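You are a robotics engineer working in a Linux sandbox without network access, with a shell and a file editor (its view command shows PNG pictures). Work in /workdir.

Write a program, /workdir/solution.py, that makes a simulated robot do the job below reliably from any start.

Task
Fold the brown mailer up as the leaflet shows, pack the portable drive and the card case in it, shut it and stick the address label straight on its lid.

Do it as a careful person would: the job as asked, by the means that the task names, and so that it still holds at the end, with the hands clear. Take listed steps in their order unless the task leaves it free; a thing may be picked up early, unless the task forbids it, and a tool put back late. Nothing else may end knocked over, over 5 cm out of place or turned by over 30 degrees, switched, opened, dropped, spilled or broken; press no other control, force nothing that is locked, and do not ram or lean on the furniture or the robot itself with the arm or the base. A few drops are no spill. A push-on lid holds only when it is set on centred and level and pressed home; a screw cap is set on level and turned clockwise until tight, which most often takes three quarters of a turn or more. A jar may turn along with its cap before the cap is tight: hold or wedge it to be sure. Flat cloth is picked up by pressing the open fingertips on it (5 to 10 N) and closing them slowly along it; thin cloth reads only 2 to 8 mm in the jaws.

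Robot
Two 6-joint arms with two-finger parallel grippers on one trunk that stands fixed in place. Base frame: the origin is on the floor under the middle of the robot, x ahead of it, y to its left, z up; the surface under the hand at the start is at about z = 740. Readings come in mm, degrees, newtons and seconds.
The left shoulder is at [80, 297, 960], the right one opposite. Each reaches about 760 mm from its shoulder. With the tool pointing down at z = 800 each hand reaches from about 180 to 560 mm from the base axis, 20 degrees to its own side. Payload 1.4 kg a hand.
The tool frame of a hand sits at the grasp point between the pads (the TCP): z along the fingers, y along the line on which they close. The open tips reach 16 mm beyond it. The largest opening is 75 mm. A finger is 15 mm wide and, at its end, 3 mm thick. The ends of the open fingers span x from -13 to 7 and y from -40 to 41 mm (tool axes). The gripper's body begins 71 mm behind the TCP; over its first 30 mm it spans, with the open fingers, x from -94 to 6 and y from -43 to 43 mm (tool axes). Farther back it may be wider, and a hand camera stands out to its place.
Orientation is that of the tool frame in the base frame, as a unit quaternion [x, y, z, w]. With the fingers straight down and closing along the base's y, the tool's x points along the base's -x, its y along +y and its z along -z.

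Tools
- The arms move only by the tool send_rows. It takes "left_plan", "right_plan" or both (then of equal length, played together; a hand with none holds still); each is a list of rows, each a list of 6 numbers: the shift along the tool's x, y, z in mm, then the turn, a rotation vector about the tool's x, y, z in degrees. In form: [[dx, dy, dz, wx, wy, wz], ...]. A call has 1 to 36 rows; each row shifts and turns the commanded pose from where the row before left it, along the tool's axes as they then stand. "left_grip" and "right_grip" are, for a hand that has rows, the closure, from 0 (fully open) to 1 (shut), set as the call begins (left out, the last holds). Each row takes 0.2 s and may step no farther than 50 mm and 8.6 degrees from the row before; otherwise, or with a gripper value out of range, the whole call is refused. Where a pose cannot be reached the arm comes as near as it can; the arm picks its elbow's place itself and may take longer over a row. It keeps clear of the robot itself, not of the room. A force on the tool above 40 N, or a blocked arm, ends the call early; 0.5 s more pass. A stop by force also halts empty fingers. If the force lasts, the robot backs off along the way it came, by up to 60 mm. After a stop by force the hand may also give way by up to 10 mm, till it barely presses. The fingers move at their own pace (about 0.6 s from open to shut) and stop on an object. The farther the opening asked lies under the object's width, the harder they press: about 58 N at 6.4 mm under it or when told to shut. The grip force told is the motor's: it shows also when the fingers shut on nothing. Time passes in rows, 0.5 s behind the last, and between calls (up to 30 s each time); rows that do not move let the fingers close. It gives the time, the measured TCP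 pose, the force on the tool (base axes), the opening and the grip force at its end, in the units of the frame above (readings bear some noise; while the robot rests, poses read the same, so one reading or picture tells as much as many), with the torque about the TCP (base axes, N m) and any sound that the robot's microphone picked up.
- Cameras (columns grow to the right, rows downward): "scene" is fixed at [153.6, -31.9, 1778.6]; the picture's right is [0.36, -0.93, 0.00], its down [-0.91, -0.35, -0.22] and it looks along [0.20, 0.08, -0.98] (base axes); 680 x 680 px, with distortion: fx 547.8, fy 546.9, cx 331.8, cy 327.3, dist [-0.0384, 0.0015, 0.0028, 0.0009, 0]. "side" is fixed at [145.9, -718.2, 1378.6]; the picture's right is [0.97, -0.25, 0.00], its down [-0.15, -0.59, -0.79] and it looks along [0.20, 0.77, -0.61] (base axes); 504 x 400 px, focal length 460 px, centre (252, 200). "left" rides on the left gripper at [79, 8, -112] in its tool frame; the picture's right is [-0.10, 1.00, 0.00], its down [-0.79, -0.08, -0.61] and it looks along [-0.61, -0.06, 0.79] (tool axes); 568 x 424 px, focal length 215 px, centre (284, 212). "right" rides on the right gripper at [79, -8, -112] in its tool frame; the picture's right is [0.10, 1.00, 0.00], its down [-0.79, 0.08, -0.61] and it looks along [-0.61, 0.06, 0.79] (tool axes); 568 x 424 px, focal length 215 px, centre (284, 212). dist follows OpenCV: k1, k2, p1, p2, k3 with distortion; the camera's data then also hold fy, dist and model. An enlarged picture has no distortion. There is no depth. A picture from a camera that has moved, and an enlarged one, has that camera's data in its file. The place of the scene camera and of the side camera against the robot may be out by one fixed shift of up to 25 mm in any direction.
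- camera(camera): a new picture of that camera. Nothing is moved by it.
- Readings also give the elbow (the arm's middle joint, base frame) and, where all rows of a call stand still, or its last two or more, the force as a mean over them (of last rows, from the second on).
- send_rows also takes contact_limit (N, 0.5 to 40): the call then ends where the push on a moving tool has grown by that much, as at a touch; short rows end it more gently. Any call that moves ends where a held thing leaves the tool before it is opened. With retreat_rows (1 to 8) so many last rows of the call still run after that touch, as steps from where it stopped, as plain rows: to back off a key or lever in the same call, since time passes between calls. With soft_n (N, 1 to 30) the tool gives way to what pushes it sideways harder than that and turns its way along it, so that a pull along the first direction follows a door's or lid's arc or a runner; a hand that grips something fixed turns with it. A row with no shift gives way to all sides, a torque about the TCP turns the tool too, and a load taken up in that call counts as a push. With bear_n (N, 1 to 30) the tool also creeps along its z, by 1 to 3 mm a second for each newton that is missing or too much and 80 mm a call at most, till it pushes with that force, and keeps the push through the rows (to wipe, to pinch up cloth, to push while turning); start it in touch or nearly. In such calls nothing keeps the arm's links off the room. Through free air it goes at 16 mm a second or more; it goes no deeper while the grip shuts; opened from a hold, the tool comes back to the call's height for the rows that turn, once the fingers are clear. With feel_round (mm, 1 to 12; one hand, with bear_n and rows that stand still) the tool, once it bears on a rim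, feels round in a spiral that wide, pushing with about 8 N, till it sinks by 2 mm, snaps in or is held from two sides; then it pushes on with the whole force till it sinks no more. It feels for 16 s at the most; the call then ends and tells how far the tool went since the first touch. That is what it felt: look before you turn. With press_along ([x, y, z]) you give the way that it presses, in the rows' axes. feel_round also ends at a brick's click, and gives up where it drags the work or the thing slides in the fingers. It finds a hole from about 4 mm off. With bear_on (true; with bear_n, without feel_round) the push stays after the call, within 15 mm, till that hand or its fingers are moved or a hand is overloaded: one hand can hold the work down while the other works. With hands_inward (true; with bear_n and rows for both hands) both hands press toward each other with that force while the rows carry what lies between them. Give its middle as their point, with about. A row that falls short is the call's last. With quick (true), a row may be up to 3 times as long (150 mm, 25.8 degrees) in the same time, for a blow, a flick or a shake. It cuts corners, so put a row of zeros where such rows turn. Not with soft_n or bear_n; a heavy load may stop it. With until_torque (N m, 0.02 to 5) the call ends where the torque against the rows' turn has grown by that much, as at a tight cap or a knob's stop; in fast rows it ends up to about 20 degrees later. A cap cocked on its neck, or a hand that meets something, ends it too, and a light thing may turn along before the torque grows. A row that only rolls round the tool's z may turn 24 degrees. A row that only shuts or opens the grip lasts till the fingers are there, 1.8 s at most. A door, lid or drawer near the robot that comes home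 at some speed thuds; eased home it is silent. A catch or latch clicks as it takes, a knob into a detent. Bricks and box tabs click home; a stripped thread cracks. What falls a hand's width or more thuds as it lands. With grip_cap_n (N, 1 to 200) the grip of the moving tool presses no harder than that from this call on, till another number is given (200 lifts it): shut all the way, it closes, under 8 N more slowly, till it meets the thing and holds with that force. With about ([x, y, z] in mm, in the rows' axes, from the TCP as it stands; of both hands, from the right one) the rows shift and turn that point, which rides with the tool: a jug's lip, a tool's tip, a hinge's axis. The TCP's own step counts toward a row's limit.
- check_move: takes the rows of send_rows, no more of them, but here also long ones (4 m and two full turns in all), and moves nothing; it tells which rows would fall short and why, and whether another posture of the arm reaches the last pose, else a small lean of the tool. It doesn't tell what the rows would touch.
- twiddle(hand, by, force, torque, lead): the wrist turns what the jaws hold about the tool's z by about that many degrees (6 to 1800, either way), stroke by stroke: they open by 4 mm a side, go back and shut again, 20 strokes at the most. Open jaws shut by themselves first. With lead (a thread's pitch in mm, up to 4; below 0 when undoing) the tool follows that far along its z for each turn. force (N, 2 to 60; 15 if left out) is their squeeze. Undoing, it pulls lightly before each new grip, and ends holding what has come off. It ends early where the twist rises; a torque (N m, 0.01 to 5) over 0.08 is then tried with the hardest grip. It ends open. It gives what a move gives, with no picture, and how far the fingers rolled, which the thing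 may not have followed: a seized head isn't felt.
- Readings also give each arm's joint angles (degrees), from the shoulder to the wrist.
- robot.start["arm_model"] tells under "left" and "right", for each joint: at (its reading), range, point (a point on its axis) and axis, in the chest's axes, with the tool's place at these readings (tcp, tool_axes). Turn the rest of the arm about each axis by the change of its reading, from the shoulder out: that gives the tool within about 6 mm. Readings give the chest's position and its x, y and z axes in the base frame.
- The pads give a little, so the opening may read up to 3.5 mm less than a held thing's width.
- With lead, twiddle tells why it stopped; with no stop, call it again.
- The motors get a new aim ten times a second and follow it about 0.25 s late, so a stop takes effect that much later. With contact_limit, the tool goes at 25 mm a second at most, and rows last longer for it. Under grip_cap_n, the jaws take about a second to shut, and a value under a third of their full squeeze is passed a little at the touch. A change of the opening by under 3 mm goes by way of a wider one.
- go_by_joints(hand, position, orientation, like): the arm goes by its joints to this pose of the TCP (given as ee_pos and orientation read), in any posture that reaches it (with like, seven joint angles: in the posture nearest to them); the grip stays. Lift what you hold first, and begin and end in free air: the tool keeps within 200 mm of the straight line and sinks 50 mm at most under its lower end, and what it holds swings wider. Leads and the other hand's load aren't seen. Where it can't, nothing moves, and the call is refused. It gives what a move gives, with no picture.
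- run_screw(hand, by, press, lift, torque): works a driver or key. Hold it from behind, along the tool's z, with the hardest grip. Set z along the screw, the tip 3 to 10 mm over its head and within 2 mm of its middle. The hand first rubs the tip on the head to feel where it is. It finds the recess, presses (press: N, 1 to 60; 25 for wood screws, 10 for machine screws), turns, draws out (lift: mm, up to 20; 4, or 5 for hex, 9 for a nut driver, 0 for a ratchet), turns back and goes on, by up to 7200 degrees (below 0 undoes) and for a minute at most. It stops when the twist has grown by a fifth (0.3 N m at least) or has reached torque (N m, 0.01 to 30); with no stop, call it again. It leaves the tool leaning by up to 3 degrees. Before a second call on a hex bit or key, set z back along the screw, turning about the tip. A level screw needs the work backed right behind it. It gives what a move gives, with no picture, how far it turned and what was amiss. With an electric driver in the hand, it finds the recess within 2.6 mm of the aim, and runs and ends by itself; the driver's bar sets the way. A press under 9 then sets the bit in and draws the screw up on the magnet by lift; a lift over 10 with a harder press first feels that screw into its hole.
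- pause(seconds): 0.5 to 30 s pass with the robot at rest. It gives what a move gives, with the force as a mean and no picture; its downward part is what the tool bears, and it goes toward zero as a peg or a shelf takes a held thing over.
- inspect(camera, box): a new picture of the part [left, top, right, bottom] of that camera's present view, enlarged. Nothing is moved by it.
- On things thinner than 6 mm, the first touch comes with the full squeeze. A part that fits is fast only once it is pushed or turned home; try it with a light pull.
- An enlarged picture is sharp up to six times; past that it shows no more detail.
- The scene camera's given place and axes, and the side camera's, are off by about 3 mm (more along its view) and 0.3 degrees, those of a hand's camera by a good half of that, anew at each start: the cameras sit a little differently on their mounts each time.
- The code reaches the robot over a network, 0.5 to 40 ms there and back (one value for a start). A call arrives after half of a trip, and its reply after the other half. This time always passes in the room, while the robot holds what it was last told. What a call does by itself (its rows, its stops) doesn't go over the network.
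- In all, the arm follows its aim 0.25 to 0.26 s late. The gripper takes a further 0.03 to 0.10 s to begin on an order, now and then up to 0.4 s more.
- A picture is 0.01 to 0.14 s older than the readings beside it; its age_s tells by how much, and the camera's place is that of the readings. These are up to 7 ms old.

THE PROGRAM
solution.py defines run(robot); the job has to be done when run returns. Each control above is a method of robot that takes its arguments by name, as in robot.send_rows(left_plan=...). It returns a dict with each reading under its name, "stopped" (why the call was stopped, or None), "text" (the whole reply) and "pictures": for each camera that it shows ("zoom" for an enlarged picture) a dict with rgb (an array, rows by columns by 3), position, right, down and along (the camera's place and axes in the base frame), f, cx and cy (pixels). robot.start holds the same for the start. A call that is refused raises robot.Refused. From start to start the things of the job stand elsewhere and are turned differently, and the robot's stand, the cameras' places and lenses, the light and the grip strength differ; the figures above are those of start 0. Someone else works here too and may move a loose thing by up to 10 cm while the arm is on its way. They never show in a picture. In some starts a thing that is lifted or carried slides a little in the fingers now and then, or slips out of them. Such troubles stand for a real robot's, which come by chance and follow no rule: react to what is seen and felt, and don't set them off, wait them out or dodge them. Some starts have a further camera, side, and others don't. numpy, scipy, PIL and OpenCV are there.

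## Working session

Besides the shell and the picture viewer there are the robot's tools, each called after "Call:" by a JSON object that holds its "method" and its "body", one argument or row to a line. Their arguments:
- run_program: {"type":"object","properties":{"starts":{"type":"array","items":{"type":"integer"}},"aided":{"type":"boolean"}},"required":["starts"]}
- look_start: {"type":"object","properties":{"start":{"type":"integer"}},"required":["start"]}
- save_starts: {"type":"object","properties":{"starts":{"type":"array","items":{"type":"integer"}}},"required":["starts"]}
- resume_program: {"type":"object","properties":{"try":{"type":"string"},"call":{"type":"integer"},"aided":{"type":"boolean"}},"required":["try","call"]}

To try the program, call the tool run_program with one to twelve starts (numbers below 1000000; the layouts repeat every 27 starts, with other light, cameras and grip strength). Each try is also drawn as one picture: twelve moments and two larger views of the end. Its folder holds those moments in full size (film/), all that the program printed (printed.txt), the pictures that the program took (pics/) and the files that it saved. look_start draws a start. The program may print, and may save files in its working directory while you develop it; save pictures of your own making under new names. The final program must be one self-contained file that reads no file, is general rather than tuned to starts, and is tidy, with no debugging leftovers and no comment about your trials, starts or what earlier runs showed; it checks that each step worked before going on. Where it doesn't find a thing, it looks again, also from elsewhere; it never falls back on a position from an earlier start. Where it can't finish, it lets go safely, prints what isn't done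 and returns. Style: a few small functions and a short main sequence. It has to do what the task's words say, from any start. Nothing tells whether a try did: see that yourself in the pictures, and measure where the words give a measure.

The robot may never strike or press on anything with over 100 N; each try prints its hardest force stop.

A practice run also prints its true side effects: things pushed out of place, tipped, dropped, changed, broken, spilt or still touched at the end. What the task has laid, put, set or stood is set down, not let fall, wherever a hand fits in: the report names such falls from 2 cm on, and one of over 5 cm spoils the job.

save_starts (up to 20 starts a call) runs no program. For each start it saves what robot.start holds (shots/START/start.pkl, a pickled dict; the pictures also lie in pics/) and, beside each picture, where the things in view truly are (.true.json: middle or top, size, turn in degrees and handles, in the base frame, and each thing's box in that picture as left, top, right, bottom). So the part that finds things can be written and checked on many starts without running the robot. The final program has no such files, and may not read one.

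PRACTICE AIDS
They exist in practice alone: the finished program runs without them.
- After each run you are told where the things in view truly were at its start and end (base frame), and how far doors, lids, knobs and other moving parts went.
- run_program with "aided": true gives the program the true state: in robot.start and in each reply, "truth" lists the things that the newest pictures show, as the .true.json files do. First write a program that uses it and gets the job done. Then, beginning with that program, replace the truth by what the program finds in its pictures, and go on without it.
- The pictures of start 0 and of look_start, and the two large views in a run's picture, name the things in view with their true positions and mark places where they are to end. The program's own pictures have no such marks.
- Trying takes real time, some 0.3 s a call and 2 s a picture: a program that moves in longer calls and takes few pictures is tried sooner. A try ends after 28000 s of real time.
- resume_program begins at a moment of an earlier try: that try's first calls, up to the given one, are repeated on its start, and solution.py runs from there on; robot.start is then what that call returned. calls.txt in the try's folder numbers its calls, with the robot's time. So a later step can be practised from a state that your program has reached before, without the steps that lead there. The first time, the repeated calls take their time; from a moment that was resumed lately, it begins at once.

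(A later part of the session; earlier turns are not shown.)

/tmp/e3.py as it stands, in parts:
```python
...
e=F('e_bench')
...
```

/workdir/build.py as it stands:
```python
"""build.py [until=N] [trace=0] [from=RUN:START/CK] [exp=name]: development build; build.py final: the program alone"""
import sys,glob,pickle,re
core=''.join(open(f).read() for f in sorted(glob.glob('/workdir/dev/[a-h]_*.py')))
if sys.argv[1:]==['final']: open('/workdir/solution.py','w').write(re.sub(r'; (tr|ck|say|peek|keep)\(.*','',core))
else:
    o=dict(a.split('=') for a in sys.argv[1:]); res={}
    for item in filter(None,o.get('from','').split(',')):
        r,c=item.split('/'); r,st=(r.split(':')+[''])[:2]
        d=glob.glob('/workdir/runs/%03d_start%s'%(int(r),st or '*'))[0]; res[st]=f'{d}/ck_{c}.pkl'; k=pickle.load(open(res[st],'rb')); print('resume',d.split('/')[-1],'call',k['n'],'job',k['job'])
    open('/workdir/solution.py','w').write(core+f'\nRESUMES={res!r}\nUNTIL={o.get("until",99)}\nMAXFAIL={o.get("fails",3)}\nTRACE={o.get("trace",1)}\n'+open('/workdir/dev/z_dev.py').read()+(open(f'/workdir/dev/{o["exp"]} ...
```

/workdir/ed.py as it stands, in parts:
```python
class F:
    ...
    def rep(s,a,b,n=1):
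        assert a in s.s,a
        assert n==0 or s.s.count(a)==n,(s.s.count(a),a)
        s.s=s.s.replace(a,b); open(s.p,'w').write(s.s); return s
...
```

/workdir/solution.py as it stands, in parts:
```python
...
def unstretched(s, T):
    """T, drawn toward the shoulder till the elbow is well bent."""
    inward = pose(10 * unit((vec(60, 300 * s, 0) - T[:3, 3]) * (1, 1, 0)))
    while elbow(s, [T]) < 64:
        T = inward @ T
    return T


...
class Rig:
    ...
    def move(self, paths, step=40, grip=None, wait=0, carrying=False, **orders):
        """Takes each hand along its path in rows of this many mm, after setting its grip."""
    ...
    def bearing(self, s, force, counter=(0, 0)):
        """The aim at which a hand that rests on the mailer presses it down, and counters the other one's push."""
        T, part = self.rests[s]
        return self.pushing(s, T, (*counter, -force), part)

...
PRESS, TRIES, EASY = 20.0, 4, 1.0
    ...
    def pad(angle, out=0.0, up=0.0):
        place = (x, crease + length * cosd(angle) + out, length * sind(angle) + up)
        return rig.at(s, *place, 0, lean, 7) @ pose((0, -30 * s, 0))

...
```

```bash
cd /workdir && sed -n 1135,1450p solution.py
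```

```text
# ---------------------------------------------------------------- folding the walls

def fold(rig, name, least, action, *outcomes):
    """Repeats an action on a crease till it is seen to rest at this angle at least. The outcomes are the likely angles.
    For a crease on one side, the action is told the side."""
    panel, *side = [name] if isinstance(name, str) else name
    for _ in range(TRIES + 2):
        if rig.angles[name] >= least:
            return
        attempt(rig, action, *side)
        see(rig, *outcomes, {name: rig.angles[name]}, moved=8, crease=name)
    need(rig.angles[name] >= least - 6, f"the mailer's {panel} crease springs back", Beaten)


def scoop(rig, s, x, crease, edge, most, pushes):
    """Bends a flat flap up to this angle: one pad, nearly upright, slides along the table to its edge,
    pushes on it and takes it along. The pushes are the forces at the start and at the end."""
    length, push = edge - crease, pushes[0]
    lean, _ = roomiest((-20, -25, -30, -35, -40), lambda lean: elbow(s, [rig.at(s, x, edge - 30, 20, 0, lean, 7)]), 66)

    def pad(angle, out=0.0, up=0.0):
        place = (x, crease + length * cosd(angle) + out, length * sind(angle) + up)
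        return rig.at(s, *place, 0, lean, 7) @ pose((0, -30 * s, 0))

    rig.move({s: [unstretched(s, pad(0, 30, 100)), pad(0, 6, 50), pad(0, 6, 20)]}, grip=1 - 60 / 75)
    level = (rig.touch(s, pad(0, 6, 2)) - pad(0, 6))[2, 3]
    counter = {-s: [rig.bearing(-s, PRESS + 1, (0, -push / 2))]}
    rig.move({s: [rig.pushing(s, pad(0, 0, level), (0, -push, -6))], **counter}, step=8)
    for angle, step in ((0, 1.5), (2, 1.5), (4, 1.5), (7, 2), (12, 3), (20, 3.5), (30, 3.5), (38, 3.5), (most, 3.5)):
        T, push = pad(angle, 0, level), np.interp(angle, (20, most), pushes)
        rig.move({s: [rig.pushing(s, T, (0, -push, 2 * (angle > 5) - angle / 12))]}, step=step)
        if np.linalg.norm(rig.short(s, T)[:2]) > 1.6 * push:
            break
    dwell(rig, 3)
    rig.move({s: [pad(max(angle, 20)), pad(40, 20), pad(40, 30, 20), unstretched(s, pad(10, 30, 90))], -s: [rig.bearing(-s, PRESS)]}, step=15)


def lift_wing(rig, s):
    """Bends a wing of the lid up; the left one is the handle for raising the front and the back wall."""
    bring(rig, "flat")
    hold_down(rig, -s, 180, 35, -40, -28, 26)
    scoop(rig, s, 195, WING, 141, 50, (15, 15))
    let_up(rig, -s)


def tipped_panels(tipped, back, wing):
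    """The panels' poses while the blank is tipped up round the front wall's crease."""
    poses = folded({"back": back, ("wing", 1): wing})
    return {name: about(vec(-DEPTH, 0, HALF), -Y * tipped) @ T for name, T in poses.items()}


def on_wing(rig, tipped, back, wing, swivel):
    """The pose that holds the left wing at these angles; the pads swivel on it, so that the arm can follow."""
    T = rig.mailer @ tipped_panels(tipped, back, wing)["wing", 1] @ beside_card(1, (197, 117, HALF), swivel)
    return rig.within_reach(1, T, T[:3, 1], 3)


def beside_card(s, point, swivel):
    """A tool pose in a flat panel's frame: the pads parallel to the card, the fingers coming in from side s."""
    return pose(point, turn(Z * swivel * s) @ turn(-X * 90 * s) @ DOWN)


def wing_stage(back, most=38):
    """How the wing is held while the back wall stands at this angle."""
    backs = (0, 15, 30, 45, 60, 75, 90, 105, 120, 135, 150, 160)
    wing = np.interp(back, backs, (38, 34, 32, 28, 22, 12, 0, -10, -15, -22, -30, -30))
    return 0, back, min(wing, most), np.interp(back, backs, (22, 15, 8, -2, -15, -27, -37, -38, -38, -38, -40, -34))


def carry_wing(rig, stages):
    rig.move({1: [on_wing(rig, *stage) for stage in stages]}, step=20)


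def swing_wing(rig, stages, forces):
    """Bends a wall's crease by the wing. The hand pushes harder where it lags, and gives way along the lid."""
    extra = out = 0.0
    for stage, force in zip(stages, forces):
        along, _, across = tipped_panels(*stage[:3])["lid"][:3, :3].T
        T = on_wing(rig, *stage)
        rig.move({1: [rig.pushing(1, pose(rig.mailer[:3, :3] @ along * out) @ T, (force + extra) * across)]}, step=14)
        extra = np.clip(extra + 0.12 * rig.short(1, T) @ rig.mailer[:3, :3] @ across, -force, 2.5)
        out += 0.3 * (rig.felt(1) @ along - 1.5)


def pinch_wing(rig):
    """Comes at the wing's edge with open jaws and shuts them. Returns the back wall's angle."""
    back, wing = rig.angles["back"] + rig.angles["lid"] / 2, rig.angles["wing", 1]
    if back < 20:
        T = raised(on_wing(rig, *wing_stage(0)) @ pose((0, -7, 0)), 3)
        slope = max(wing - 20, 0)
        beside = pose(rig.mailer[:3, :3] @ vec(0, cosd(slope), sind(slope)) * 50) @ T
    else:
        along, T = (on_wing(rig, 0, back, angle, wing_stage(back)[3]) for angle in (wing, wing + 15))
        T = pose(along[:3, 3], T[:3, :3])
        beside = rig.within_reach(1, pose(-45 * along[:3, 2]) @ T, T[:3, 1], 3)
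    rig.move({1: [raised(beside, 60 * (back < 20)), beside]}, grip=0.6 if back < 20 else 0.45)
    rig.move({1: [T]}, step=10)
    rig.grip(1, 1, force=15)
    return back


def leave_wing(rig):
    rig.move({1: [rig.aimed(1) @ pose((0, -7, 0))]}, step=2, grip=0.6)
    rig.move({1: [rig.aimed(1) @ pose((0, 0, -60))]}, step=20)


def tip_front(rig):
    """Starts the front wall's crease: the wall is pinned, and the rest of the blank is tipped up by the wing."""
    fold(rig, ("wing", 1), 14, lift_wing, {("wing", 1): 30}, {("wing", 1): 15})
    bring(rig, "flat")
    hold_down(rig, -1, -83, 20, -90, -8, 15)
    pinch_wing(rig)
    swing_wing(rig, ((10, 0, 36, 20), (22, 0, 34, 14), (35, 0, 32, 7), (48, 0, 31, -1), (60, 0, 30, -9)), [1] * 5)
    dwell(rig, 6)
    carry_wing(rig, ((45, 0, 32, 4), (28, 0, 35, 16)))
    let_up(rig, -1, 80)
    carry_wing(rig, ((14, 0, 36, 16), (0, 3, 38, 16)))
    leave_wing(rig)


def lift_back(rig):
    """Starts the back wall's crease, with the floor pinned."""
    if rig.angles["back"] < 20:
        fold(rig, ("wing", 1), 14, lift_wing, {("wing", 1): 30}, {("wing", 1): 15})
    hold_down(rig, -1, -20, 45, -90, -16, 20)
    backs = np.linspace(pinch_wing(rig), 98, 7)[[1, 2, 3, 4, 5, 6, 6]]
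    swing_wing(rig, [wing_stage(back) for back in backs], backs / 30)
    dwell(rig, 10)
    carry_wing(rig, [wing_stage(back, 14) for back in (85, 65, 54)])
    leave_wing(rig)
    let_up(rig, -1)


def set_back(rig):
    """Takes the back wall over as far as it goes and holds it there."""
    bring(rig, "walls")
    hold_down(rig, -1, 0, 208, -90, 0, 21, grip=0)
    backs = np.linspace(pinch_wing(rig), 148, 8)[[1, 2, 3, 4, 5, 6, 7, 7]]
    swing_wing(rig, [wing_stage(back, 18) for back in backs], (backs - rig.angles["back"]) / 22)
    dwell(rig, 30)
    carry_wing(rig, [wing_stage(back) for back in (135, 120, 105, 92)])
    leave_wing(rig)
    let_up(rig, -1)


def set_front(rig):
    """Pushes the front wall over as far as it goes and holds it there."""
    def finger(angle, force):
        lean = np.clip(angle - 100, -25, -12)
        face = max(lean + 98, angle)
        outward = vec(-sind(angle), 0, -cosd(angle))
        tip = vec(-DEPTH - 62 * cosd(angle), y, 62 * sind(angle) + HALF) + 13 * vec(cosd(face), 0, -sind(face))
        return rig.pushing(1, rig.at(1, *(tip + 3.5 * outward), -90, lean, 33), -force * outward - 2 * Z * (force > 4))

    y, pin = (35, (28, 50, -110, 5, 33)) if rig.angles["back"] < 65 else (-20, (27, 86, -100, -12, 38))
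    bring(rig, "walls")
    hold_down(rig, -1, *pin)
    go(rig, 1, (-110, 120, 130, -80, -15, 25), (-140, y, 90, -90, -20, 33), (-135, y, 13, -90, -25, 33), grip=1)
    way = ((25, 0), (45, 4), (60, 5), (75, 5), (90, 5), (110, 6), (130, 7), (148, 10))
    rig.move({1: [finger(*stage) for stage in way],
              -1: [rig.bearing(-1, PRESS, (-0.6 * force * sind(angle), 0)) for angle, force in way]}, step=8)
    dwell(rig, 30)
    rig.move({1: [finger(*stage) for stage in ((130, 4), (110, 2), (85, 0))], -1: [rig.bearing(-1, PRESS)]}, step=12)
    go(rig, 1, (-90, y, 55, -90, -20, 33), (-90, y + 60, 130, -90, -15, 25))
    let_up(rig, -1)


def raise_walls(rig):
    fold(rig, "front", 17, tip_front, {"front": 27, ("wing", 1): 35, "back": 0})
    fold(rig, "back", 38, lift_back, {"back": 50, "lid": 2, ("wing", 1): 15})
    for least in (82, 78):
        fold(rig, "front", least, set_front, {"front": 86, ("front ear", 1): -5, ("front ear", -1): -5})
        fold(rig, "back", least - 2, set_back, {"back": 84, "lid": 2, ("wing", 1): 3})


def pin_floor(rig, s):
    hold_down(rig, s, -5, 48, 0, -30, 5)


def turn_ear(rig, s, name, most=135):
    """Pushes an ear in beyond square and holds it there. The fingertip keeps low, or the wall would lean in and dig the ear
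    into the side flap; in the end it sinks, which keeps the wall up."""
    way = 1 if name == "back ear" else -1

    def finger(angle, height=13):
        T = folded({**rig.angles, (name, s): angle})[name, s]
        late = np.clip((angle - 90) / 45, 0, 1)
        lean = vec(48, -42, 33) + late * vec(7, -5, -11) if way > 0 else vec(-90, -12, 46) + late * vec(0, 6, 0)
        tip = apply(T, (way * (DEPTH + height), s * (EAR + 46), -3)) * (1, s, 1)
        return rig.pushing(s, rig.at(s, *tip, *lean), T[:3, 2] * (1, s, 1) * 1.5 * (angle > 10))

    bring(rig, "walls" if s > 0 else "right side")
    pin_floor(rig, -s)
    outward = pose(rig.mailer[:3, 1] * 45 * s)
    start = min(rig.angles[name, s] - 22, 50)
    T = finger(start, 15)
    rig.move({s: [raised(outward @ T, 105), raised(outward @ T, 25), T]}, grip=1)
    stages = np.linspace(start, most, 8)[1:]
    rig.move({s: [finger(angle, np.interp(angle, (0, 55, 70, most), (15, 21, 21, 13))) for angle in stages]}, step=8)
    dwell(rig, 25)
    rig.move({s: [finger(110), finger(85), finger(60), raised(outward @ finger(60), 100)]}, step=15)
    let_up(rig, -s)


def turn_ears(rig, sides=(1, -1)):
    for s, wall in product(sides, ("back", "front")):
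        ear = wall + " ear"
        fold(rig, (ear, s), 77, partial(turn_ear, name=ear), {(ear, s): 82, wall: rig.angles[wall]})


SWEEP = ((208, 22, -15, 50), (200, 45, -18, 50), (184, 72, -25, 45), (153, 98, -35, 38), (116, 111, -44, 30))
ROLL = ((88, 58, 28, 7), (90, 50, 20, 6), (92, 41, 10, 4), (95, 32, 0, 2))


def curl_side(rig, s):
    bring(rig, "walls" if s > 0 else "right side")
    pin_floor(rig, -s)
    scoop(rig, s, 0, 165, 228.3, 45, (13, 10))
    let_up(rig, -s)


def flatten_side(rig, s):
    """Takes some of the curl out of a side flap by holding it down."""
    bring(rig, "walls" if s > 0 else "right side")
    pin_floor(rig, -s)
    bends = np.linspace(rig.angles["inner", s] + 20, 10, 5)
    go(rig, s, (0, 180, 110, 0, -20, 5), grip=1)
    go(rig, s, *[(0, 168 + 48 * cosd(bend), 48 * sind(bend) + 3, 0, -20, 5) for bend in bends], step=10)
    rig.rests[s] = rig.touch(s, rig.at(s, 0, 216, 3, 0, -20, 5)), TIP
    rig.move({s: [rig.bearing(s, 10)]}, step=12)
    dwell(rig, 25)
    let_up(rig, s)
    let_up(rig, -s)
    see(rig, {("inner", s): 17}, crease=("inner", s))


def sweep_side(rig, s):
    """The shut fingers slide under the curled end of a side flap and swing it upright."""
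    go(rig, s, (10, 245, 70, 0, -15, 50), (10, 245, 25, 0, -15, 50), grip=1, grip_cap_n=200)
    level = apply(rig.touch(s, rig.at(s, 10, 245, 4, 0, -15, 50)), TIP)[2] - TABLE
    go(rig, s, (10, 245, level + 3, 0, -15, 50), (10, 213, level + 3, 0, -15, 50), step=8)
    for i, (y, z, back, out) in enumerate(SWEEP):
        go(rig, s, (10 + 5 * i, y, z, 0, back, out), step=12)


def roll_side(rig, s):
    """One finger rolls the flap over and down into the box while the other backs the outer wall.
    It presses near the creases, so that both of them bend. A flap that is half rolled is met lower down."""
    def jaws(y, z, lean, force):
        return rig.pushing(s, rig.at(s, 30, y, z, 0, -46, lean), -force * Z)

    if rig.angles["outer", s] + rig.angles["top", s] < 55:
        sweep_side(rig, s)
        way = ((104, 96, 30, 0), (84, 79, 30, 1))
    else:
        rig.move({s: [jaws(215, 110, 45, 0), jaws(190, 68, 50, 0)]}, grip=1 - 54 / 75)
        way = ((130, 72, 45, 0), (102, 74, 35, 1))
    rig.move({s: [jaws(*stage) for stage in (*way, (87, 68, 30, 4))]}, step=7, grip=1 - 54 / 75)
    rig.grip(s, 1 - 28 / 75)
    let_up(rig, -s)
    go(rig, -s, READY)
    for stage in ROLL:
        rig.move({s: [jaws(*stage)]}, step=4)
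        above = apply(rig.where(s), TIP)[2] - TABLE - stage[1]
        need(rig.load(s) < 20 and above < 17, "an inner wall jams on the ears")
        need(above > -12 or stage != ROLL[0], "a side flap has slipped off the finger")


def latch_side(rig, s):
    """The bar between the jaws presses the double wall down; the jaws, loose and gently shut by turns,
    guide its tabs into the floor."""
    clicks = rig.clicks
    rig.rests[s] = rig.at(s, 30, 95, 20, 0, -48, -3), BAR
    rig.grip(s, 1 - 13 / 75)
    for again in range(5):
        rig.move({s: [raised(rig.rests[s][0], 5)]}, step=4)
        if again:
            rig.grip(s, 1, force=7)
        for force in range(12, 45, 5):
            rig.move({s: [rig.bearing(s, force)]}, step=4)
            if rig.load(s) > 25 or rig.clicks > clicks:
                break
        dwell(rig, 3)
        rig.grip(s, 1 - 13 / 75)
        dwell(rig, 6)
        if rig.clicks > clicks:
            break
    rig.move({s: [rig.bearing(s, 0)]}, step=10)
    rig.grip(s, 0.6)
    let_up(rig, s)
    need(rig.clicks > clicks, "an inner wall's tabs do not click home")


def close_side(rig, s):
    if rig.angles["outer", s] < 15:
        turn_ears(rig, [s])
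        fold(rig, ("inner", s), 10, curl_side, {("inner", s): 15})
        for _ in range(2):
            if rig.angles["inner", s] > 20:
                flatten_side(rig, s)
    bring(rig, "walls" if s > 0 else "right side", slack=25)
    pin_floor(rig, -s)
    roll_side(rig, s)
    latch_side(rig, s)


def close_sides(rig):
    for s in (-1, 1):
        closed = {("outer", s): 90, ("top", s): 81, ("inner", s): 99, ("front ear", s): 90, ("back ear", s): 90}
        sprung = {("outer", s): 47, ("top", s): 32, ("inner", s): 34}
        fold(rig, ("outer", s), 82, close_side, closed, sprung)


# ---------------------------------------------------------------- packing

BESIDE_BOX = (-40, 230, 130, 0, -28, 0)
```

```bash
cd /workdir && sed -n 1450,1740p solution.py
```

```text
BESIDE_BOX = (-40, 230, 130, 0, -28, 0)


def inside_box(rig, thing):
    """Looks into the box. Tells whether the thing lies there."""
    slot = rig.mailer @ pose((*SLOTS[thing], 0))
    if abs(apply(inv(rig.mailer) @ rig.where(1), TIP)[1]) > WIDTH:
        go(rig, 1, BESIDE_BOX)
    for lean in (-15, -28):
        go(rig, 1, (-25, SLOTS[thing][1], 105, 0, lean, 0), grip=0)
        view = rig.view(1)
        view.hide([apply(rig.mailer @ folded(rig.angles)["front"], PANELS["front"][3])], 2)
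        share, place = find_block(view, thing, (*slot[:2, 3], heading_of(slot)), (30, 50, 24), 2.5)
        if share > FOUND:
            return True
    see(rig)
    locate_loose(rig, thing)
    return np.all(np.abs(apply(inv(rig.mailer), (*rig.places[thing][:2], 0))[:2]) < (DEPTH - 15, WIDTH - 20))


def put_in(rig, thing):
    goal = rig.mailer @ pose((*SLOTS[thing], 0))

    def way_in(end):
        shifts = ((-44, 230 - SLOTS[thing][1], 35), (-35, 175 - SLOTS[thing][1], 85), (-15, 0, 85), (-8, 0, 55), (0, 0, 22))
        return [pose(rig.mailer[:3, :3] @ shift) @ end for shift in shifts]

    go(rig, 1, BESIDE_BOX)
    if way_for(rig, [rig.places[thing]], PACKING_LEANS)[1] < EASY:
        set_aside(rig, thing)
    carry(rig, thing, (*goal[:2, 3], heading_of(goal)), PACKING_LEANS, way_in)


def pack(rig):
    bring(rig, "packing", slack=9)
    for thing, _ in product(SLOTS, range(TRIES + 2)):
        if thing not in rig.packed:
            attempt(rig, put_in, thing)
            if inside_box(rig, thing):
                rig.packed.add(thing)
    need(rig.packed == set(SLOTS), "not everything can be put in", Beaten)
    see(rig)


# ---------------------------------------------------------------- the lid

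LID_END = 244.6
BY_BOX = (-50, 125, 130, -45, -22, 15)


def lid_slope(rig):
    return 180 - rig.angles["back"] - rig.angles["lid"]


def pin_load(rig, s):
    """Holds the box down by what is packed in it."""
    go(rig, s, BY_BOX)
    hold_down(rig, s, *PINS[s], height=20, force=16)


def leave_load(rig, s):
    let_up(rig, s)
    go(rig, s, BY_BOX)


def bend_flap(rig):
    """Pinches the tuck flap by its corner and turns it over while the lid leans back."""
    def held(slope, flap, out=0.0):
        T = folded({**rig.angles, "lid": 180 - rig.angles["back"] - slope, "flap": flap})["flap"]
        return rig.mailer @ T @ beside_card(1, (LID_END + 38, 62, HALF), -48) @ pose((0, 0, -out))

    bring(rig, "lid")
    pin_load(rig, -1)
    slope, flap = lid_slope(rig), rig.angles["flap"]
    rig.move({1: [rig.at(1, 40, 190, 235, -90, 0, 35), held(slope, flap, 50)]}, grip=0.5)
    rig.move({1: [held(slope, flap)]}, step=12)
    rig.grip(1, 1, force=45)
    rig.move({1: [held(*stage) for stage in ((102, max(25, flap)), (112, 55), (120, 85), (124, 116))]}, step=10)
    rig.move({1: [held(*stage) for stage in ((110, 85), (97, 64), (84, 56), (90, 56))]}, step=15)
    rig.grip(1, 0.6)
    rig.move({1: [held(90, 56, 70), rig.at(1, 20, 230, 230, -80, 0, 30)]}, step=20)
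    go(rig, 1, READY)
    leave_load(rig, -1)


def crimp_wing(rig, s):
    """One finger pushes a wing round its crease, with a wide swing since the lid gives way;
    then the jaws squeeze the fold till it has set beyond square."""
    def jaws(ahead, beyond, opening=52.0, force=0.0):
        lid = rig.mailer @ folded(rig.angles)["lid"]
        tip = vec(182, (WING + beyond) * s, HALF + ahead - opening / 2)
        push = force * unit(vec(0, -ahead * s, max(beyond, 0) + 1e-3))
        T = rig.within_reach(s, lid @ beside_card(s, tip, -28) @ pose(-TIP), Z, 12)
        return rig.pushing(s, T, (inv(rig.mailer) @ lid)[:3, :3] @ push * (1, s, 1))

    bring(rig, "lid")
    pin_load(rig, -s)
    rig.move({s: [jaws(-18, 78), jaws(-20, 40)]}, grip=1 - 52 / 75, grip_cap_n=200)
    swing = ((22, 38, 1.5), (43, 30, 2.5), (48, 15, 3.5), (43, -4, 4))
    rig.move({s: [jaws(ahead, beyond, force=force) for ahead, beyond, force in swing]}, step=8)
    rig.move({s: [jaws(35, -17, 40, 4)]}, step=3, grip=1 - 40 / 75)
    for opening in (29, 18, 8):
        rig.move({s: [jaws(opening - 4, -24, opening)]}, step=3, grip=1 - opening / 75)
    dwell(rig, 20)
    rig.move({s: [jaws(35, -15, 42), jaws(35, 15, 42), jaws(35, 15, 42) @ pose((0, 0, -60))]}, step=8, grip=1 - 42 / 75)
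    go(rig, s, READY)
    leave_load(rig, -s)


def fold_lid(rig):
    fold(rig, "flap", 48, bend_flap, {"flap": 57, "lid": 0, "back": rig.angles["back"]})
    for s in HAND:
        fold(rig, ("wing", s), 88, crimp_wing, {("wing", s): 97, "lid": 0, "back": rig.angles["back"]})


def back_stop(rig, s):
    """Plants the fingertips on the table behind the box."""
    go(rig, s, (85, 160, 70, 0, 0, 35), (88, 28, 25, 0, 4, 39), (75, 28, 20, 0, 7, 39), grip=1, step=25)
    rig.rests[s] = rig.touch(s, rig.at(s, 73, 28, 3, 0, 7, 39)), TIP
    rig.move({s: [rig.bearing(s, 15)]}, step=12)
    confirm(rig, -s)


def on_lid(rig, slope, flap, below):
    """The left hand's aim at which one fingertip holds the tuck flap at this angle, so far below its crease,
    and the other one lies on the lid."""
    poses = folded({**rig.angles, "lid": 180 - rig.angles["back"] - slope, "flap": flap})
    tilt = min(slope - np.degrees(np.arcsin((below * sind(flap) + HALF) / 46)), 10)
    tip = apply(poses["flap"], (LID_END + below, -22, 0)) + 4.5 * Z
    T = about(tip, Y * tilt) @ hand(tip[0] + 23, tip[1], tip[2], -90, 0, 38 + 0.25 * slope)
    spring = (flap - rig.angles["flap"]) / 6 * np.clip((below - 16) / 14, 0, 1)
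    return rig.pushing(1, rig.mailer @ T, spring * poses["flap"][:3, 2] + 1.5 * poses["lid"][:3, 2])


def dab(rig, places, force):
    """Presses straight down on the shut lid with the left hand's fingertips, at one place after another."""
    def finger(x, y):
        return rig.at(1, x, y, HEIGHT + 3, 0, -20, 28)

    rig.move({1: [raised(finger(*places[0]), 60), raised(finger(*places[0]), 25)]}, grip=1, grip_cap_n=200)
    level = (rig.touch(1, finger(*places[0]), start=15) - finger(*places[0]))[2, 3]
    for i, place in enumerate(places):
        T = raised(finger(*place), level)
        way = [raised(rig.rests[1][0], 7), raised(T, 7)] if i else []
        rig.rests[1] = T, TIP
        rig.move({1: way + [rig.bearing(1, force)]}, step=6, wait=2)


def tuck_lid(rig):
    """Brings the lid down while a fingertip curls its flap in behind the front wall."""
    bring(rig, "lid")
    back_stop(rig, -1)
    rest = rig.angles["flap"]
    T = on_lid(rig, lid_slope(rig), rest, 30)
    go(rig, 1, (30, 200, 225, -90, 0, 50), grip=1 - 46 / 75)
    rig.move({1: [raised(T, 25), T]}, step=15)
    way = ((75, rest + 4, 30), (58, rest + 8, 30), (47, rest + 13, 30), (41, 88, 30), (36, 104, 30), (29, 106, 30),
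           (22, 106, 30), (14, 100, 28), (8, 88, 16), (3, 86, 6), (-3, 86, -4))
    for stage in (stage for stage in way if stage[0] < lid_slope(rig)):
        rig.move({1: [on_lid(rig, *stage)]}, step=6)
        need(rig.load(1) < 20 or stage[0] < 5, "the lid jams on the box")
    dwell(rig, 20)
    rig.move({1: [raised(rig.aimed(1), 60)]}, step=5)
    go(rig, 1, READY)
    let_up(rig, -1, 20)
    go(rig, -1, (88, 28, 25, 0, 4, 39), (85, 160, 70, 0, 0, 35))


def shut(rig):
    closed = {"lid": 88, "back": 90, "flap": 90, ("wing", 1): 92, ("wing", -1): 92}
    fold(rig, "lid", 78, tuck_lid, closed, {"lid": 45, "back": 88, "flap": 60})
    dab(rig, [(-40, 0)], 9)
    dwell(rig, 10)
    let_up(rig, 1, 60)
    see(rig, closed)
    need(lid_slope(rig) < 6, "the lid does not stay down")


# ---------------------------------------------------------------- the label

LABEL_SPOT = pose((0, -20, HEIGHT + 3.5))
PEEL = ((-10, 6), (-25, 30), (-35, 75))


def push(rig, goal):
    """Pushes the shut box along by its front wall."""
    go(rig, 1, (-90, 0, 110, 0, -12, 0), (-88, 0, 46, 0, -22, 0), grip=0)
    rig.move({1: [rig.at(1, -74, 0, 46, 0, -24, 0), goal @ hand(-70, 0, 46, 0, -30, 0)]}, step=8)
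    rig.move({1: [goal @ hand(-95, 0, 48, 0, -30, 0), goal @ hand(-90, 0, 120, 0, -15, 0)]}, step=15)
    rig.mean[FAULTS["mailer"]] = *goal[:2, 3], heading_of(goal)


def on_label(L, way, ahead=0.0, up=0.0):
    """The right hand, nearly level, on the near edge of a label that lies at L; or so far from there."""
    pitch, swivel = way
    return L @ pose((ahead - 29, 0, up), turn(Y * pitch) @ turn(Z * swivel) @ np.stack([Y, Z, X], 1)) @ pose(-TIP)


def label_pose(rig):
    return raised(on_table(*rig.places["label"]), THINGS["label"][0][3])


def label_shows(rig, place, spans, lift=0.0, cameras=(-1, "scene")):
    """The best sighting of the label near a place, and how clear it is."""
    return max((find_block(rig.view(camera, vec(*place[:2], TABLE + 70), 150), "label", place, spans, lift)
                for camera in cameras), key=first)


def label_way(rig):
    """A way to hold the label that the arm can keep from the feeder to the lid."""
    steps = [(label_pose(rig), step) for step in ((-40, 3), (0, 0), *PEEL)]
    steps += [(rig.mailer @ LABEL_SPOT, step) for step in ((14, 55), (1, 5), (-46, 25))]
    return roomiest([(pitch, swivel) for pitch in (28, 35, 42) for swivel in (20, 10, 0, 30, -10, -20)],
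                    lambda way: rig.room(-1, [on_label(L, way, *step) for L, step in steps]))[0]


def take_label(rig, way):
    """Pinches the edge that stands out from the feeder and peels the label off."""
    rig.move({-1: [rig.within_reach(-1, unstretched(-1, label_pose(rig) @ hand(-70, 0, 80, 0, -15, 0)))]}, grip=0)
    share, place = label_shows(rig, rig.places["label"], (110, 110, 24), cameras=[-1])
    need(share > FOUND, "the label is not where it was seen")
    rig.places["label"] = place
    L = label_pose(rig)
    rig.move({-1: [on_label(L, way, -40, 60)]}, grip=0.6)
    rig.reach(-1, on_label(L, way, -40, 3))
    rig.reach(-1, on_label(L, way), step=8)
    rig.grip(-1, 1, force=20)
    rig.move({-1: [on_label(L, way, *step) for step in PEEL]}, step=5)
    share, _ = label_shows(rig, place, (0, 0, 0), cameras=[-1])
    need(share < 0.7, "the label has stayed on its feeder")


def lay_label(rig, way):
    """Lets the label's far edge down on the lid and rolls the rest after it. The other hand pins it
    while the jaws slide off."""
    L = rig.mailer @ LABEL_SPOT
    rig.move({-1: [on_label(L, way, 0, 100)]}, step=20, carrying=True)
    rig.reach(-1, on_label(L, way, 14, 55), step=20, carrying=True)
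    offset = rig.aimed(-1) @ inv(on_label(L, way, 14, 55))
    rig.move({-1: [offset @ on_label(L, way, *step) for step in ((13, 42), (9, 32), (5, 21), (2, 11), (1, 5))]}, step=4)
    dab(rig, [(25, -20)], 9)
    rig.move({-1: [offset @ on_label(L, way, 3, 7)]}, step=4, grip=1 - 6 / 75, wait=3)
    rig.move({-1: [offset @ on_label(L, way, *step) for step in ((-7, 8), (-16, 9), (-26, 11), (-46, 25))]}, step=3)
    rig.move({-1: [on_label(L, way, -50, 70), rig.at(-1, *READY)]})
    let_up(rig, 1, 20)


def stick_label(rig):
    bring(rig, "label", push, 25)
    for tries_left in range(TRIES, -1, -1):
        way = label_way(rig)
        if attempt(rig, take_label, way):
            break
        need(tries_left, "the label cannot be taken from its feeder", Beaten)
        locate_loose(rig, "label")
    attempt(rig, lay_label, way)


def press_label(rig):
    dab(rig, [(x, -20) for x in (28, 39, 17, 6, -6, -17, -28, -39)], 9)
    let_up(rig, 1, 60)
    see(rig)
    spot = rig.mailer @ LABEL_SPOT
    share, place = label_shows(rig, (*spot[:2, 3], heading_of(spot)), (30, 30, 24), -9)
    need(share > FOUND and abs(place[2] - heading_of(spot)) < 8, "the label does not lie straight on the lid", Beaten)


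# ---------------------------------------------------------------- the job

JOB = (("finding the things", survey), ("making room", clear_bench), ("raising the front and back walls", raise_walls),
       ("turning the ears in", turn_ears), ("closing the side walls", close_sides), ("packing", pack),
       ("folding the lid's flap and wings", fold_lid), ("shutting the lid", shut),
       ("laying the label on the lid", stick_label), ("pressing the label on", press_label))


def run(robot):
    rig = Rig(robot)
    for i, (_, step) in enumerate(JOB):
        try:
            need(any(attempt(rig, step) for _ in range(TRIES)), "a step gets stuck again and again", Beaten)
        except Beaten as reason:
            withdraw(rig)
            print(f"Stopped, as {reason}. Not done:", ", ".join(what for what, _ in JOB[i:]))
            return
```

```bash
cd /workdir && tail -c 200 dev/a_geom.py | cat -A | tail -3; head -3 dev/b_see.py; awk 'length>130{print FILENAME": "FNR": "length}' solution.py; python3 -m pyflakes solution.py 2>&1 | head; grep -n "random\|open(\|truth\|pickle" solution.py; cat dev/z_dev.py | head -110
```

```text
        near = (t > 0) & (((1 - t) * reach > before) | np.isinf(before))$
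        hit |= near & inside(panel[3], e + t[:, None] * (p - e))$
    return hit$
# ---------------------------------------------------------------- pictures

# A tint: the weights of the logarithms of red, green and blue, the least value of that sum that counts,
solution.py: 1169: 142
python3.13: No module named pyflakes


# ================================================================ development harness
import sys, pickle, os, glob, time, traceback, builtins
np.set_printoptions(precision=1, suppress=True, linewidth=200)
LOGF=open('log.txt','w',buffering=1); T0=time.time()
def log(*a): builtins.print(*a,file=LOGF)
def print(*a): log('>>',*a); builtins.print(*a)
SHORT={'front wall':'front','back wall':'back','lid':'lid','tuck flap':'flap'}
for _s,_n in ((1,'left '),(-1,'right ')):
    SHORT.update({_n+'front ear':('front ear',_s),_n+'back ear':('back ear',_s),_n+'lid wing':('wing',_s),_n+'outer wall':('outer',_s),_n+'wall top':('top',_s),_n+'inner wall':('inner',_s)})
def nm(k): return k if isinstance(k,str) else ''.join(w[0] for w in k[0].split())+('L' if k[1]>0 else 'R')
def caller():
    return '/'.join([f.name for f in traceback.extract_stack() if f.name in globals() and f.name not in ('run','attempt','fold','go','caller','log','say','tr','peek','report','dev_look','dev_see','see','confirm','dev_attempt','_attempt')][-2:])
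class Counter:
    def __init__(s,robot,n=0): s.r=robot; s.n=n; s.start=robot.start; s.Refused=robot.Refused; s.truth={}; s.fresh={}
    def __getattr__(s,name):
        f=getattr(s.r,name)
        def call(**kw):
            r=f(**kw); s.n+=1
            for l in r.get('text','').split('\n'):
                if name not in ('camera','inspect') and not l.startswith(('time_s','left_','right_','chest','left joints allow','right joints allow','truth','stops so far')) and 'mean' not in l and l.strip(): log('  TXT',s.n,caller(),l[:200])
            if 'left_wrist_force' in r and max(np.linalg.norm(r[h+'_wrist_force']) for h in ('left','right'))>35: log('  F',s.n,caller(),*[np.round(r[h+'_wrist_force']).astype(int) for h in ('left','right')])
            if r.get('pictures'):
                for t in r.get('truth',[]): s.truth[t['name']]=t; s.fresh[t['name']]=t
            return r
        return call
def true_angles(d): return {SHORT[k[13:]]:t['now'] for k,t in d.items() if k[13:] in SHORT and 'now' in t}
def report(rig,tag='',share=None):
    R=rig.robot; ta=true_angles(R.fresh); m=R.fresh.get('brown mailer'); R.fresh={}; last=R.__dict__.setdefault('last',{})
    wrong=lambda k: share is not None and k in ta and abs(ta[k]-rig.angles[k])>3.5
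    keys=[k for k in ta if wrong(k) or abs(ta[k]-last.get(k,0))>2.5]; last.update({k:ta[k] for k in keys})
    log(R.n,tag,'' if share is None else 'q%.2f'%share,'' if not m else 'box %.0f %.0f %.0f err %.0f %.0f %.0f%s'%(*rig.mean[44:47],*(rig.mean[44:46]-m['centre'][:2]),wrap(rig.mean[46]-m['yaw']-90,180),' TILT%s'%m['tilt'] if m['tilt']>0 else ''),' '.join(('%s=%.0f(seen %.0f)'%(nm(k),ta[k],rig.angles[k]) if wrong(k) else '%s=%.0f'%(nm(k),ta[k])) for k in keys),'' if ta or share is None else ' '.join('%s~%.0f'%(nm(k),a) for k,a in rig.angles.items() if abs(a)>3))
def overlay(rig,v):
    im=v.rgb[...,::-1].astype(np.float32); im=np.clip(im*110/im.mean(),0,255).astype(np.uint8)
    poses=folded(rig.angles); T=inv(v.T)@rig.mailer
    for n,p in PANELS.items():
        P=apply(T@poses[n],p[3])
        if P[:,2].min()>10: cv2.polylines(im,[(np.clip(v.pixels(P),-5000,5000)*16).astype(np.int32)],True,(0,255,0),1,cv2.LINE_AA,4)
    cs,_=cv2.findContours((v.clear<.5).astype(np.uint8),cv2.RETR_LIST,cv2.CHAIN_APPROX_SIMPLE); cv2.drawContours(im,cs,-1,(0,0,255),1)
    return im
def state(rig):
    d={k:v for k,v in rig.__dict__.items() if k not in ('robot','views')}; d['n']=rig.robot.n; d['truth']=rig.robot.truth; d['job']=globals().get('JOBI',0)
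    d['scene']={k:(v.shape if k=='rgb' else v) for k,v in rig.scene.__dict__.items() if k not in ('log','warmth','light','clear')}; d['reply']={k:v for k,v in rig.reply.items() if k!='pictures'}
    return d
_view=Rig.view
def dev_view(rig,*a,**k):
    v=_view(rig,*a,**k); v.n=rig.robot.n
    if not globals().get('MOCK'):
        im=v.rgb[...,::-1].astype(np.float32); cv2.imwrite('r%04d_%s.jpg'%(v.n,v.camera),np.clip(im*110/im.mean(),0,255).astype(np.uint8))
    return v
Rig.view=dev_view
_look=Rig.look
def dev_look(rig,cameras,*a,**kw):
    before=pickle.dumps(state(rig)); ok=_look(rig,cameras,*a,**kw); ta=true_angles(rig.robot.fresh); m=rig.robot.fresh.get('brown mailer'); report(rig,'look '+caller(),rig.share)
    for v in rig.views: cv2.imwrite('o%04d_%s.jpg'%(v.n,v.camera),overlay(rig,v))
    if ta: pickle.dump(dict(before=before,a=a,kw=kw,ta=ta,m=m,caller=caller(),views=[{k:(cv2.imencode('.png',x)[1] if k=='rgb' else np.packbits(x>.5) if k=='clear' else x) for k,x in v.__dict__.items() if k not in ('log','warmth','light')} for v in rig.views]),open('look%04d.pkl'%rig.robot.n,'wb'))
    return ok
Rig.look=dev_look
_see=see
def see(rig,*a,**k):
    _see(rig,*a,**k); ck(rig)
def keep(rig,views,share): rig.views,rig.share=views,share
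def peek(rig,tag='',cams=('scene',)):
    if globals().get('MOCK'): return
    for c in cams: rig.view(c,apply(rig.mailer,(20,0,40)),300)
    report(rig,tag)
def say(rig,s,tag='',*more):
    if isinstance(s,str):
        t=[t for k,t in rig.robot.truth.items() if s in k and k.count(' ')<2]
        return log(rig.robot.n,s,tag,'%.2f'%more[0],np.array(more[1]),'true',t and (t[0]['centre'],t[0]['yaw']))
    if globals().get('MOCK'): return
    v=hand_values(inv(rig.mailer)@rig.where(s))*[1,s,1,s,1,s]; a=hand_values(inv(rig.mailer)@rig.aimed(s))*[1,s,1,s,1,s]; I=lambda x:' '.join('%.0f'%y for y in x)
    if more: return log(rig.robot.n,' ',tag,'short','%.1f %.1f %.1f'%tuple(rig.short(s,more[0])@rig.mailer[:3,:3]*[1,s,1]),'F',I(rig.felt(s)),'other',I(rig.felt(-s)))
    log(rig.robot.n,tag,HAND[s][0],'at',I(v),'lag',I((a-v)[:3]),'F',I(rig.felt(s)),'w',rig.opening(s))
def tr(rig,s,tag):
    if globals().get('MOCK') or not TRACE: return
    peek(rig,'  %s F%s w%s'%(tag,[int(rig.load(k)) for k in HAND],[rig.opening(k) for k in HAND]),[s])
def ck(rig,name=None):
    if not globals().get('MOCK'): pickle.dump(state(rig),open('ck_%s.pkl'%(name or rig.robot.n),'wb'))
def load_rig(robot):
    RESUME=None
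    if robot.start.get('time_s',1)>0 and not globals().get('MOCK'):
        m=re.search(r'start(\d+)',os.getcwd()); RESUME=RESUMES[m[1]] if len(RESUMES)>1 else list(RESUMES.values())[0]
    if not RESUME:
        rig=Rig(Counter(robot)); rig.robot.truth={t['name']:t for t in robot.start.get('truth',[])}; return rig
    global JOBI
    d=pickle.load(open(RESUME,'rb')); JOBI=d.pop('job'); rig=Rig.__new__(Rig); rig.robot=Counter(robot,d.pop('n')); rig.robot.truth=d.pop('truth'); rig.__dict__.update(d); rig.packed=rig.packed if isinstance(rig.packed,set) else set(SLOTS) if rig.packed else set(); rig.rests={k:(T,TIP if (p==TIP).all() else BAR) for k,(T,p) in rig.rests.items()}
    rig.scene=View.__new__(View); rig.scene.__dict__.update(d['scene']); rig.scene.rgb=np.zeros(rig.scene.rgb,np.uint8); return rig
JOBI=0; FAILS=[0]
_withdraw=withdraw
def withdraw(rig):
    FAILS[0]+=1
    if FAILS[0]>MAXFAIL and not globals().get('MOCK'): raise Beaten('dev: too many failures')
    _withdraw(rig)
def run(robot):
    global JOBI
    rig=load_rig(robot)
    for JOBI in range(JOBI,min(len(JOB),UNTIL)):
        what,step=JOB[JOBI]; log('==',JOBI,what,rig.robot.n,'t=%.0f real %.0f cpu %.0f'%(rig.reply['time_s'],time.time()-T0,time.process_time())); ck(rig,'job%d'%JOBI)
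        try: need(any(attempt(rig,step) for _ in range(TRIES)),'step stuck',Beaten)
        except (Stuck,Beaten) as reason: peek(rig,'end'); print('Not done:',what,reason,'call',rig.robot.n,'real %.0f'%(time.time()-T0)); return
    JOBI+=1; ck(rig,'job%d'%JOBI); print('done: calls %d t=%.0f real %.0f cpu %.0f'%(rig.robot.n,rig.reply['time_s'],time.time()-T0,time.process_time()))
```

```bash
cd /workdir && cat > /tmp/e.py <<'EOF'
from ed import F
F('f_fold').rep("""    rig.move({s: [pad(max(angle, 20)), pad(40, 20), pad(40, 30, 20), unstretched(s, pad(10, 30, 90))], -s: [rig.bearing(-s, PRESS)]}, step=15)""",
"""    way_out = [pad(max(angle, 20)), pad(40, 20), pad(40, 30, 20), unstretched(s, pad(10, 30, 90))]
    rig.move({s: way_out, -s: [rig.bearing(-s, PRESS)]}, step=15)""")
EOF
python3 -c "import sys; sys.path.insert(0,'.'); exec(open('/tmp/e.py').read())"; printf '\n\n' >> dev/a_geom.py; python3 build.py final; grep -n -B3 '^# -----' solution.py | head -60; python3 -c "import ast;ast.parse(open('solution.py').read())"; cp solution.py final_090.py
```

```text
9-from scipy.linalg import block_diag
10-from scipy.spatial.transform import Rotation
11-
12:# ---------------------------------------------------------------- frames
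--
86-    return np.degrees(np.arctan2(T[1, 0], T[0, 0]))
87-
88-
89:# ---------------------------------------------------------------- the mailer's pattern
--
188-    return hit
189-
190-
191:# ---------------------------------------------------------------- pictures
--
406-    return search(view, PAPER, edge + 5 * inward, edge - 5 * inward, (700, -100, 0), (170, 190, 0), (3, 3, 1))
407-
408-
409:# ---------------------------------------------------------------- the arms
--
582-    return T
583-
584-
585:# ---------------------------------------------------------------- the robot, and what it believes
--
817-        return found
818-
819-
820:# ---------------------------------------------------------------- the bench
--
1015-        return False
1016-
1017-
1018:# ---------------------------------------------------------------- the drive and the card case
--
1134-    see(rig)
1135-
1136-
1137:# ---------------------------------------------------------------- folding the walls
--
1448-        fold(rig, ("outer", s), 82, close_side, closed, sprung)
1449-
1450-
1451:# ---------------------------------------------------------------- packing
--
1494-    see(rig)
1495-
1496-
1497:# ---------------------------------------------------------------- the lid
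--
1628-    need(lid_slope(rig) < 6, "the lid does not stay down")
1629-
1630-
1631:# ---------------------------------------------------------------- the label
--
1717-    need(share > FOUND and abs(place[2] - heading_of(spot)) < 8, "the label does not lie straight on the lid", Beaten)
1718-
1719-
1720:# ---------------------------------------------------------------- the job
```

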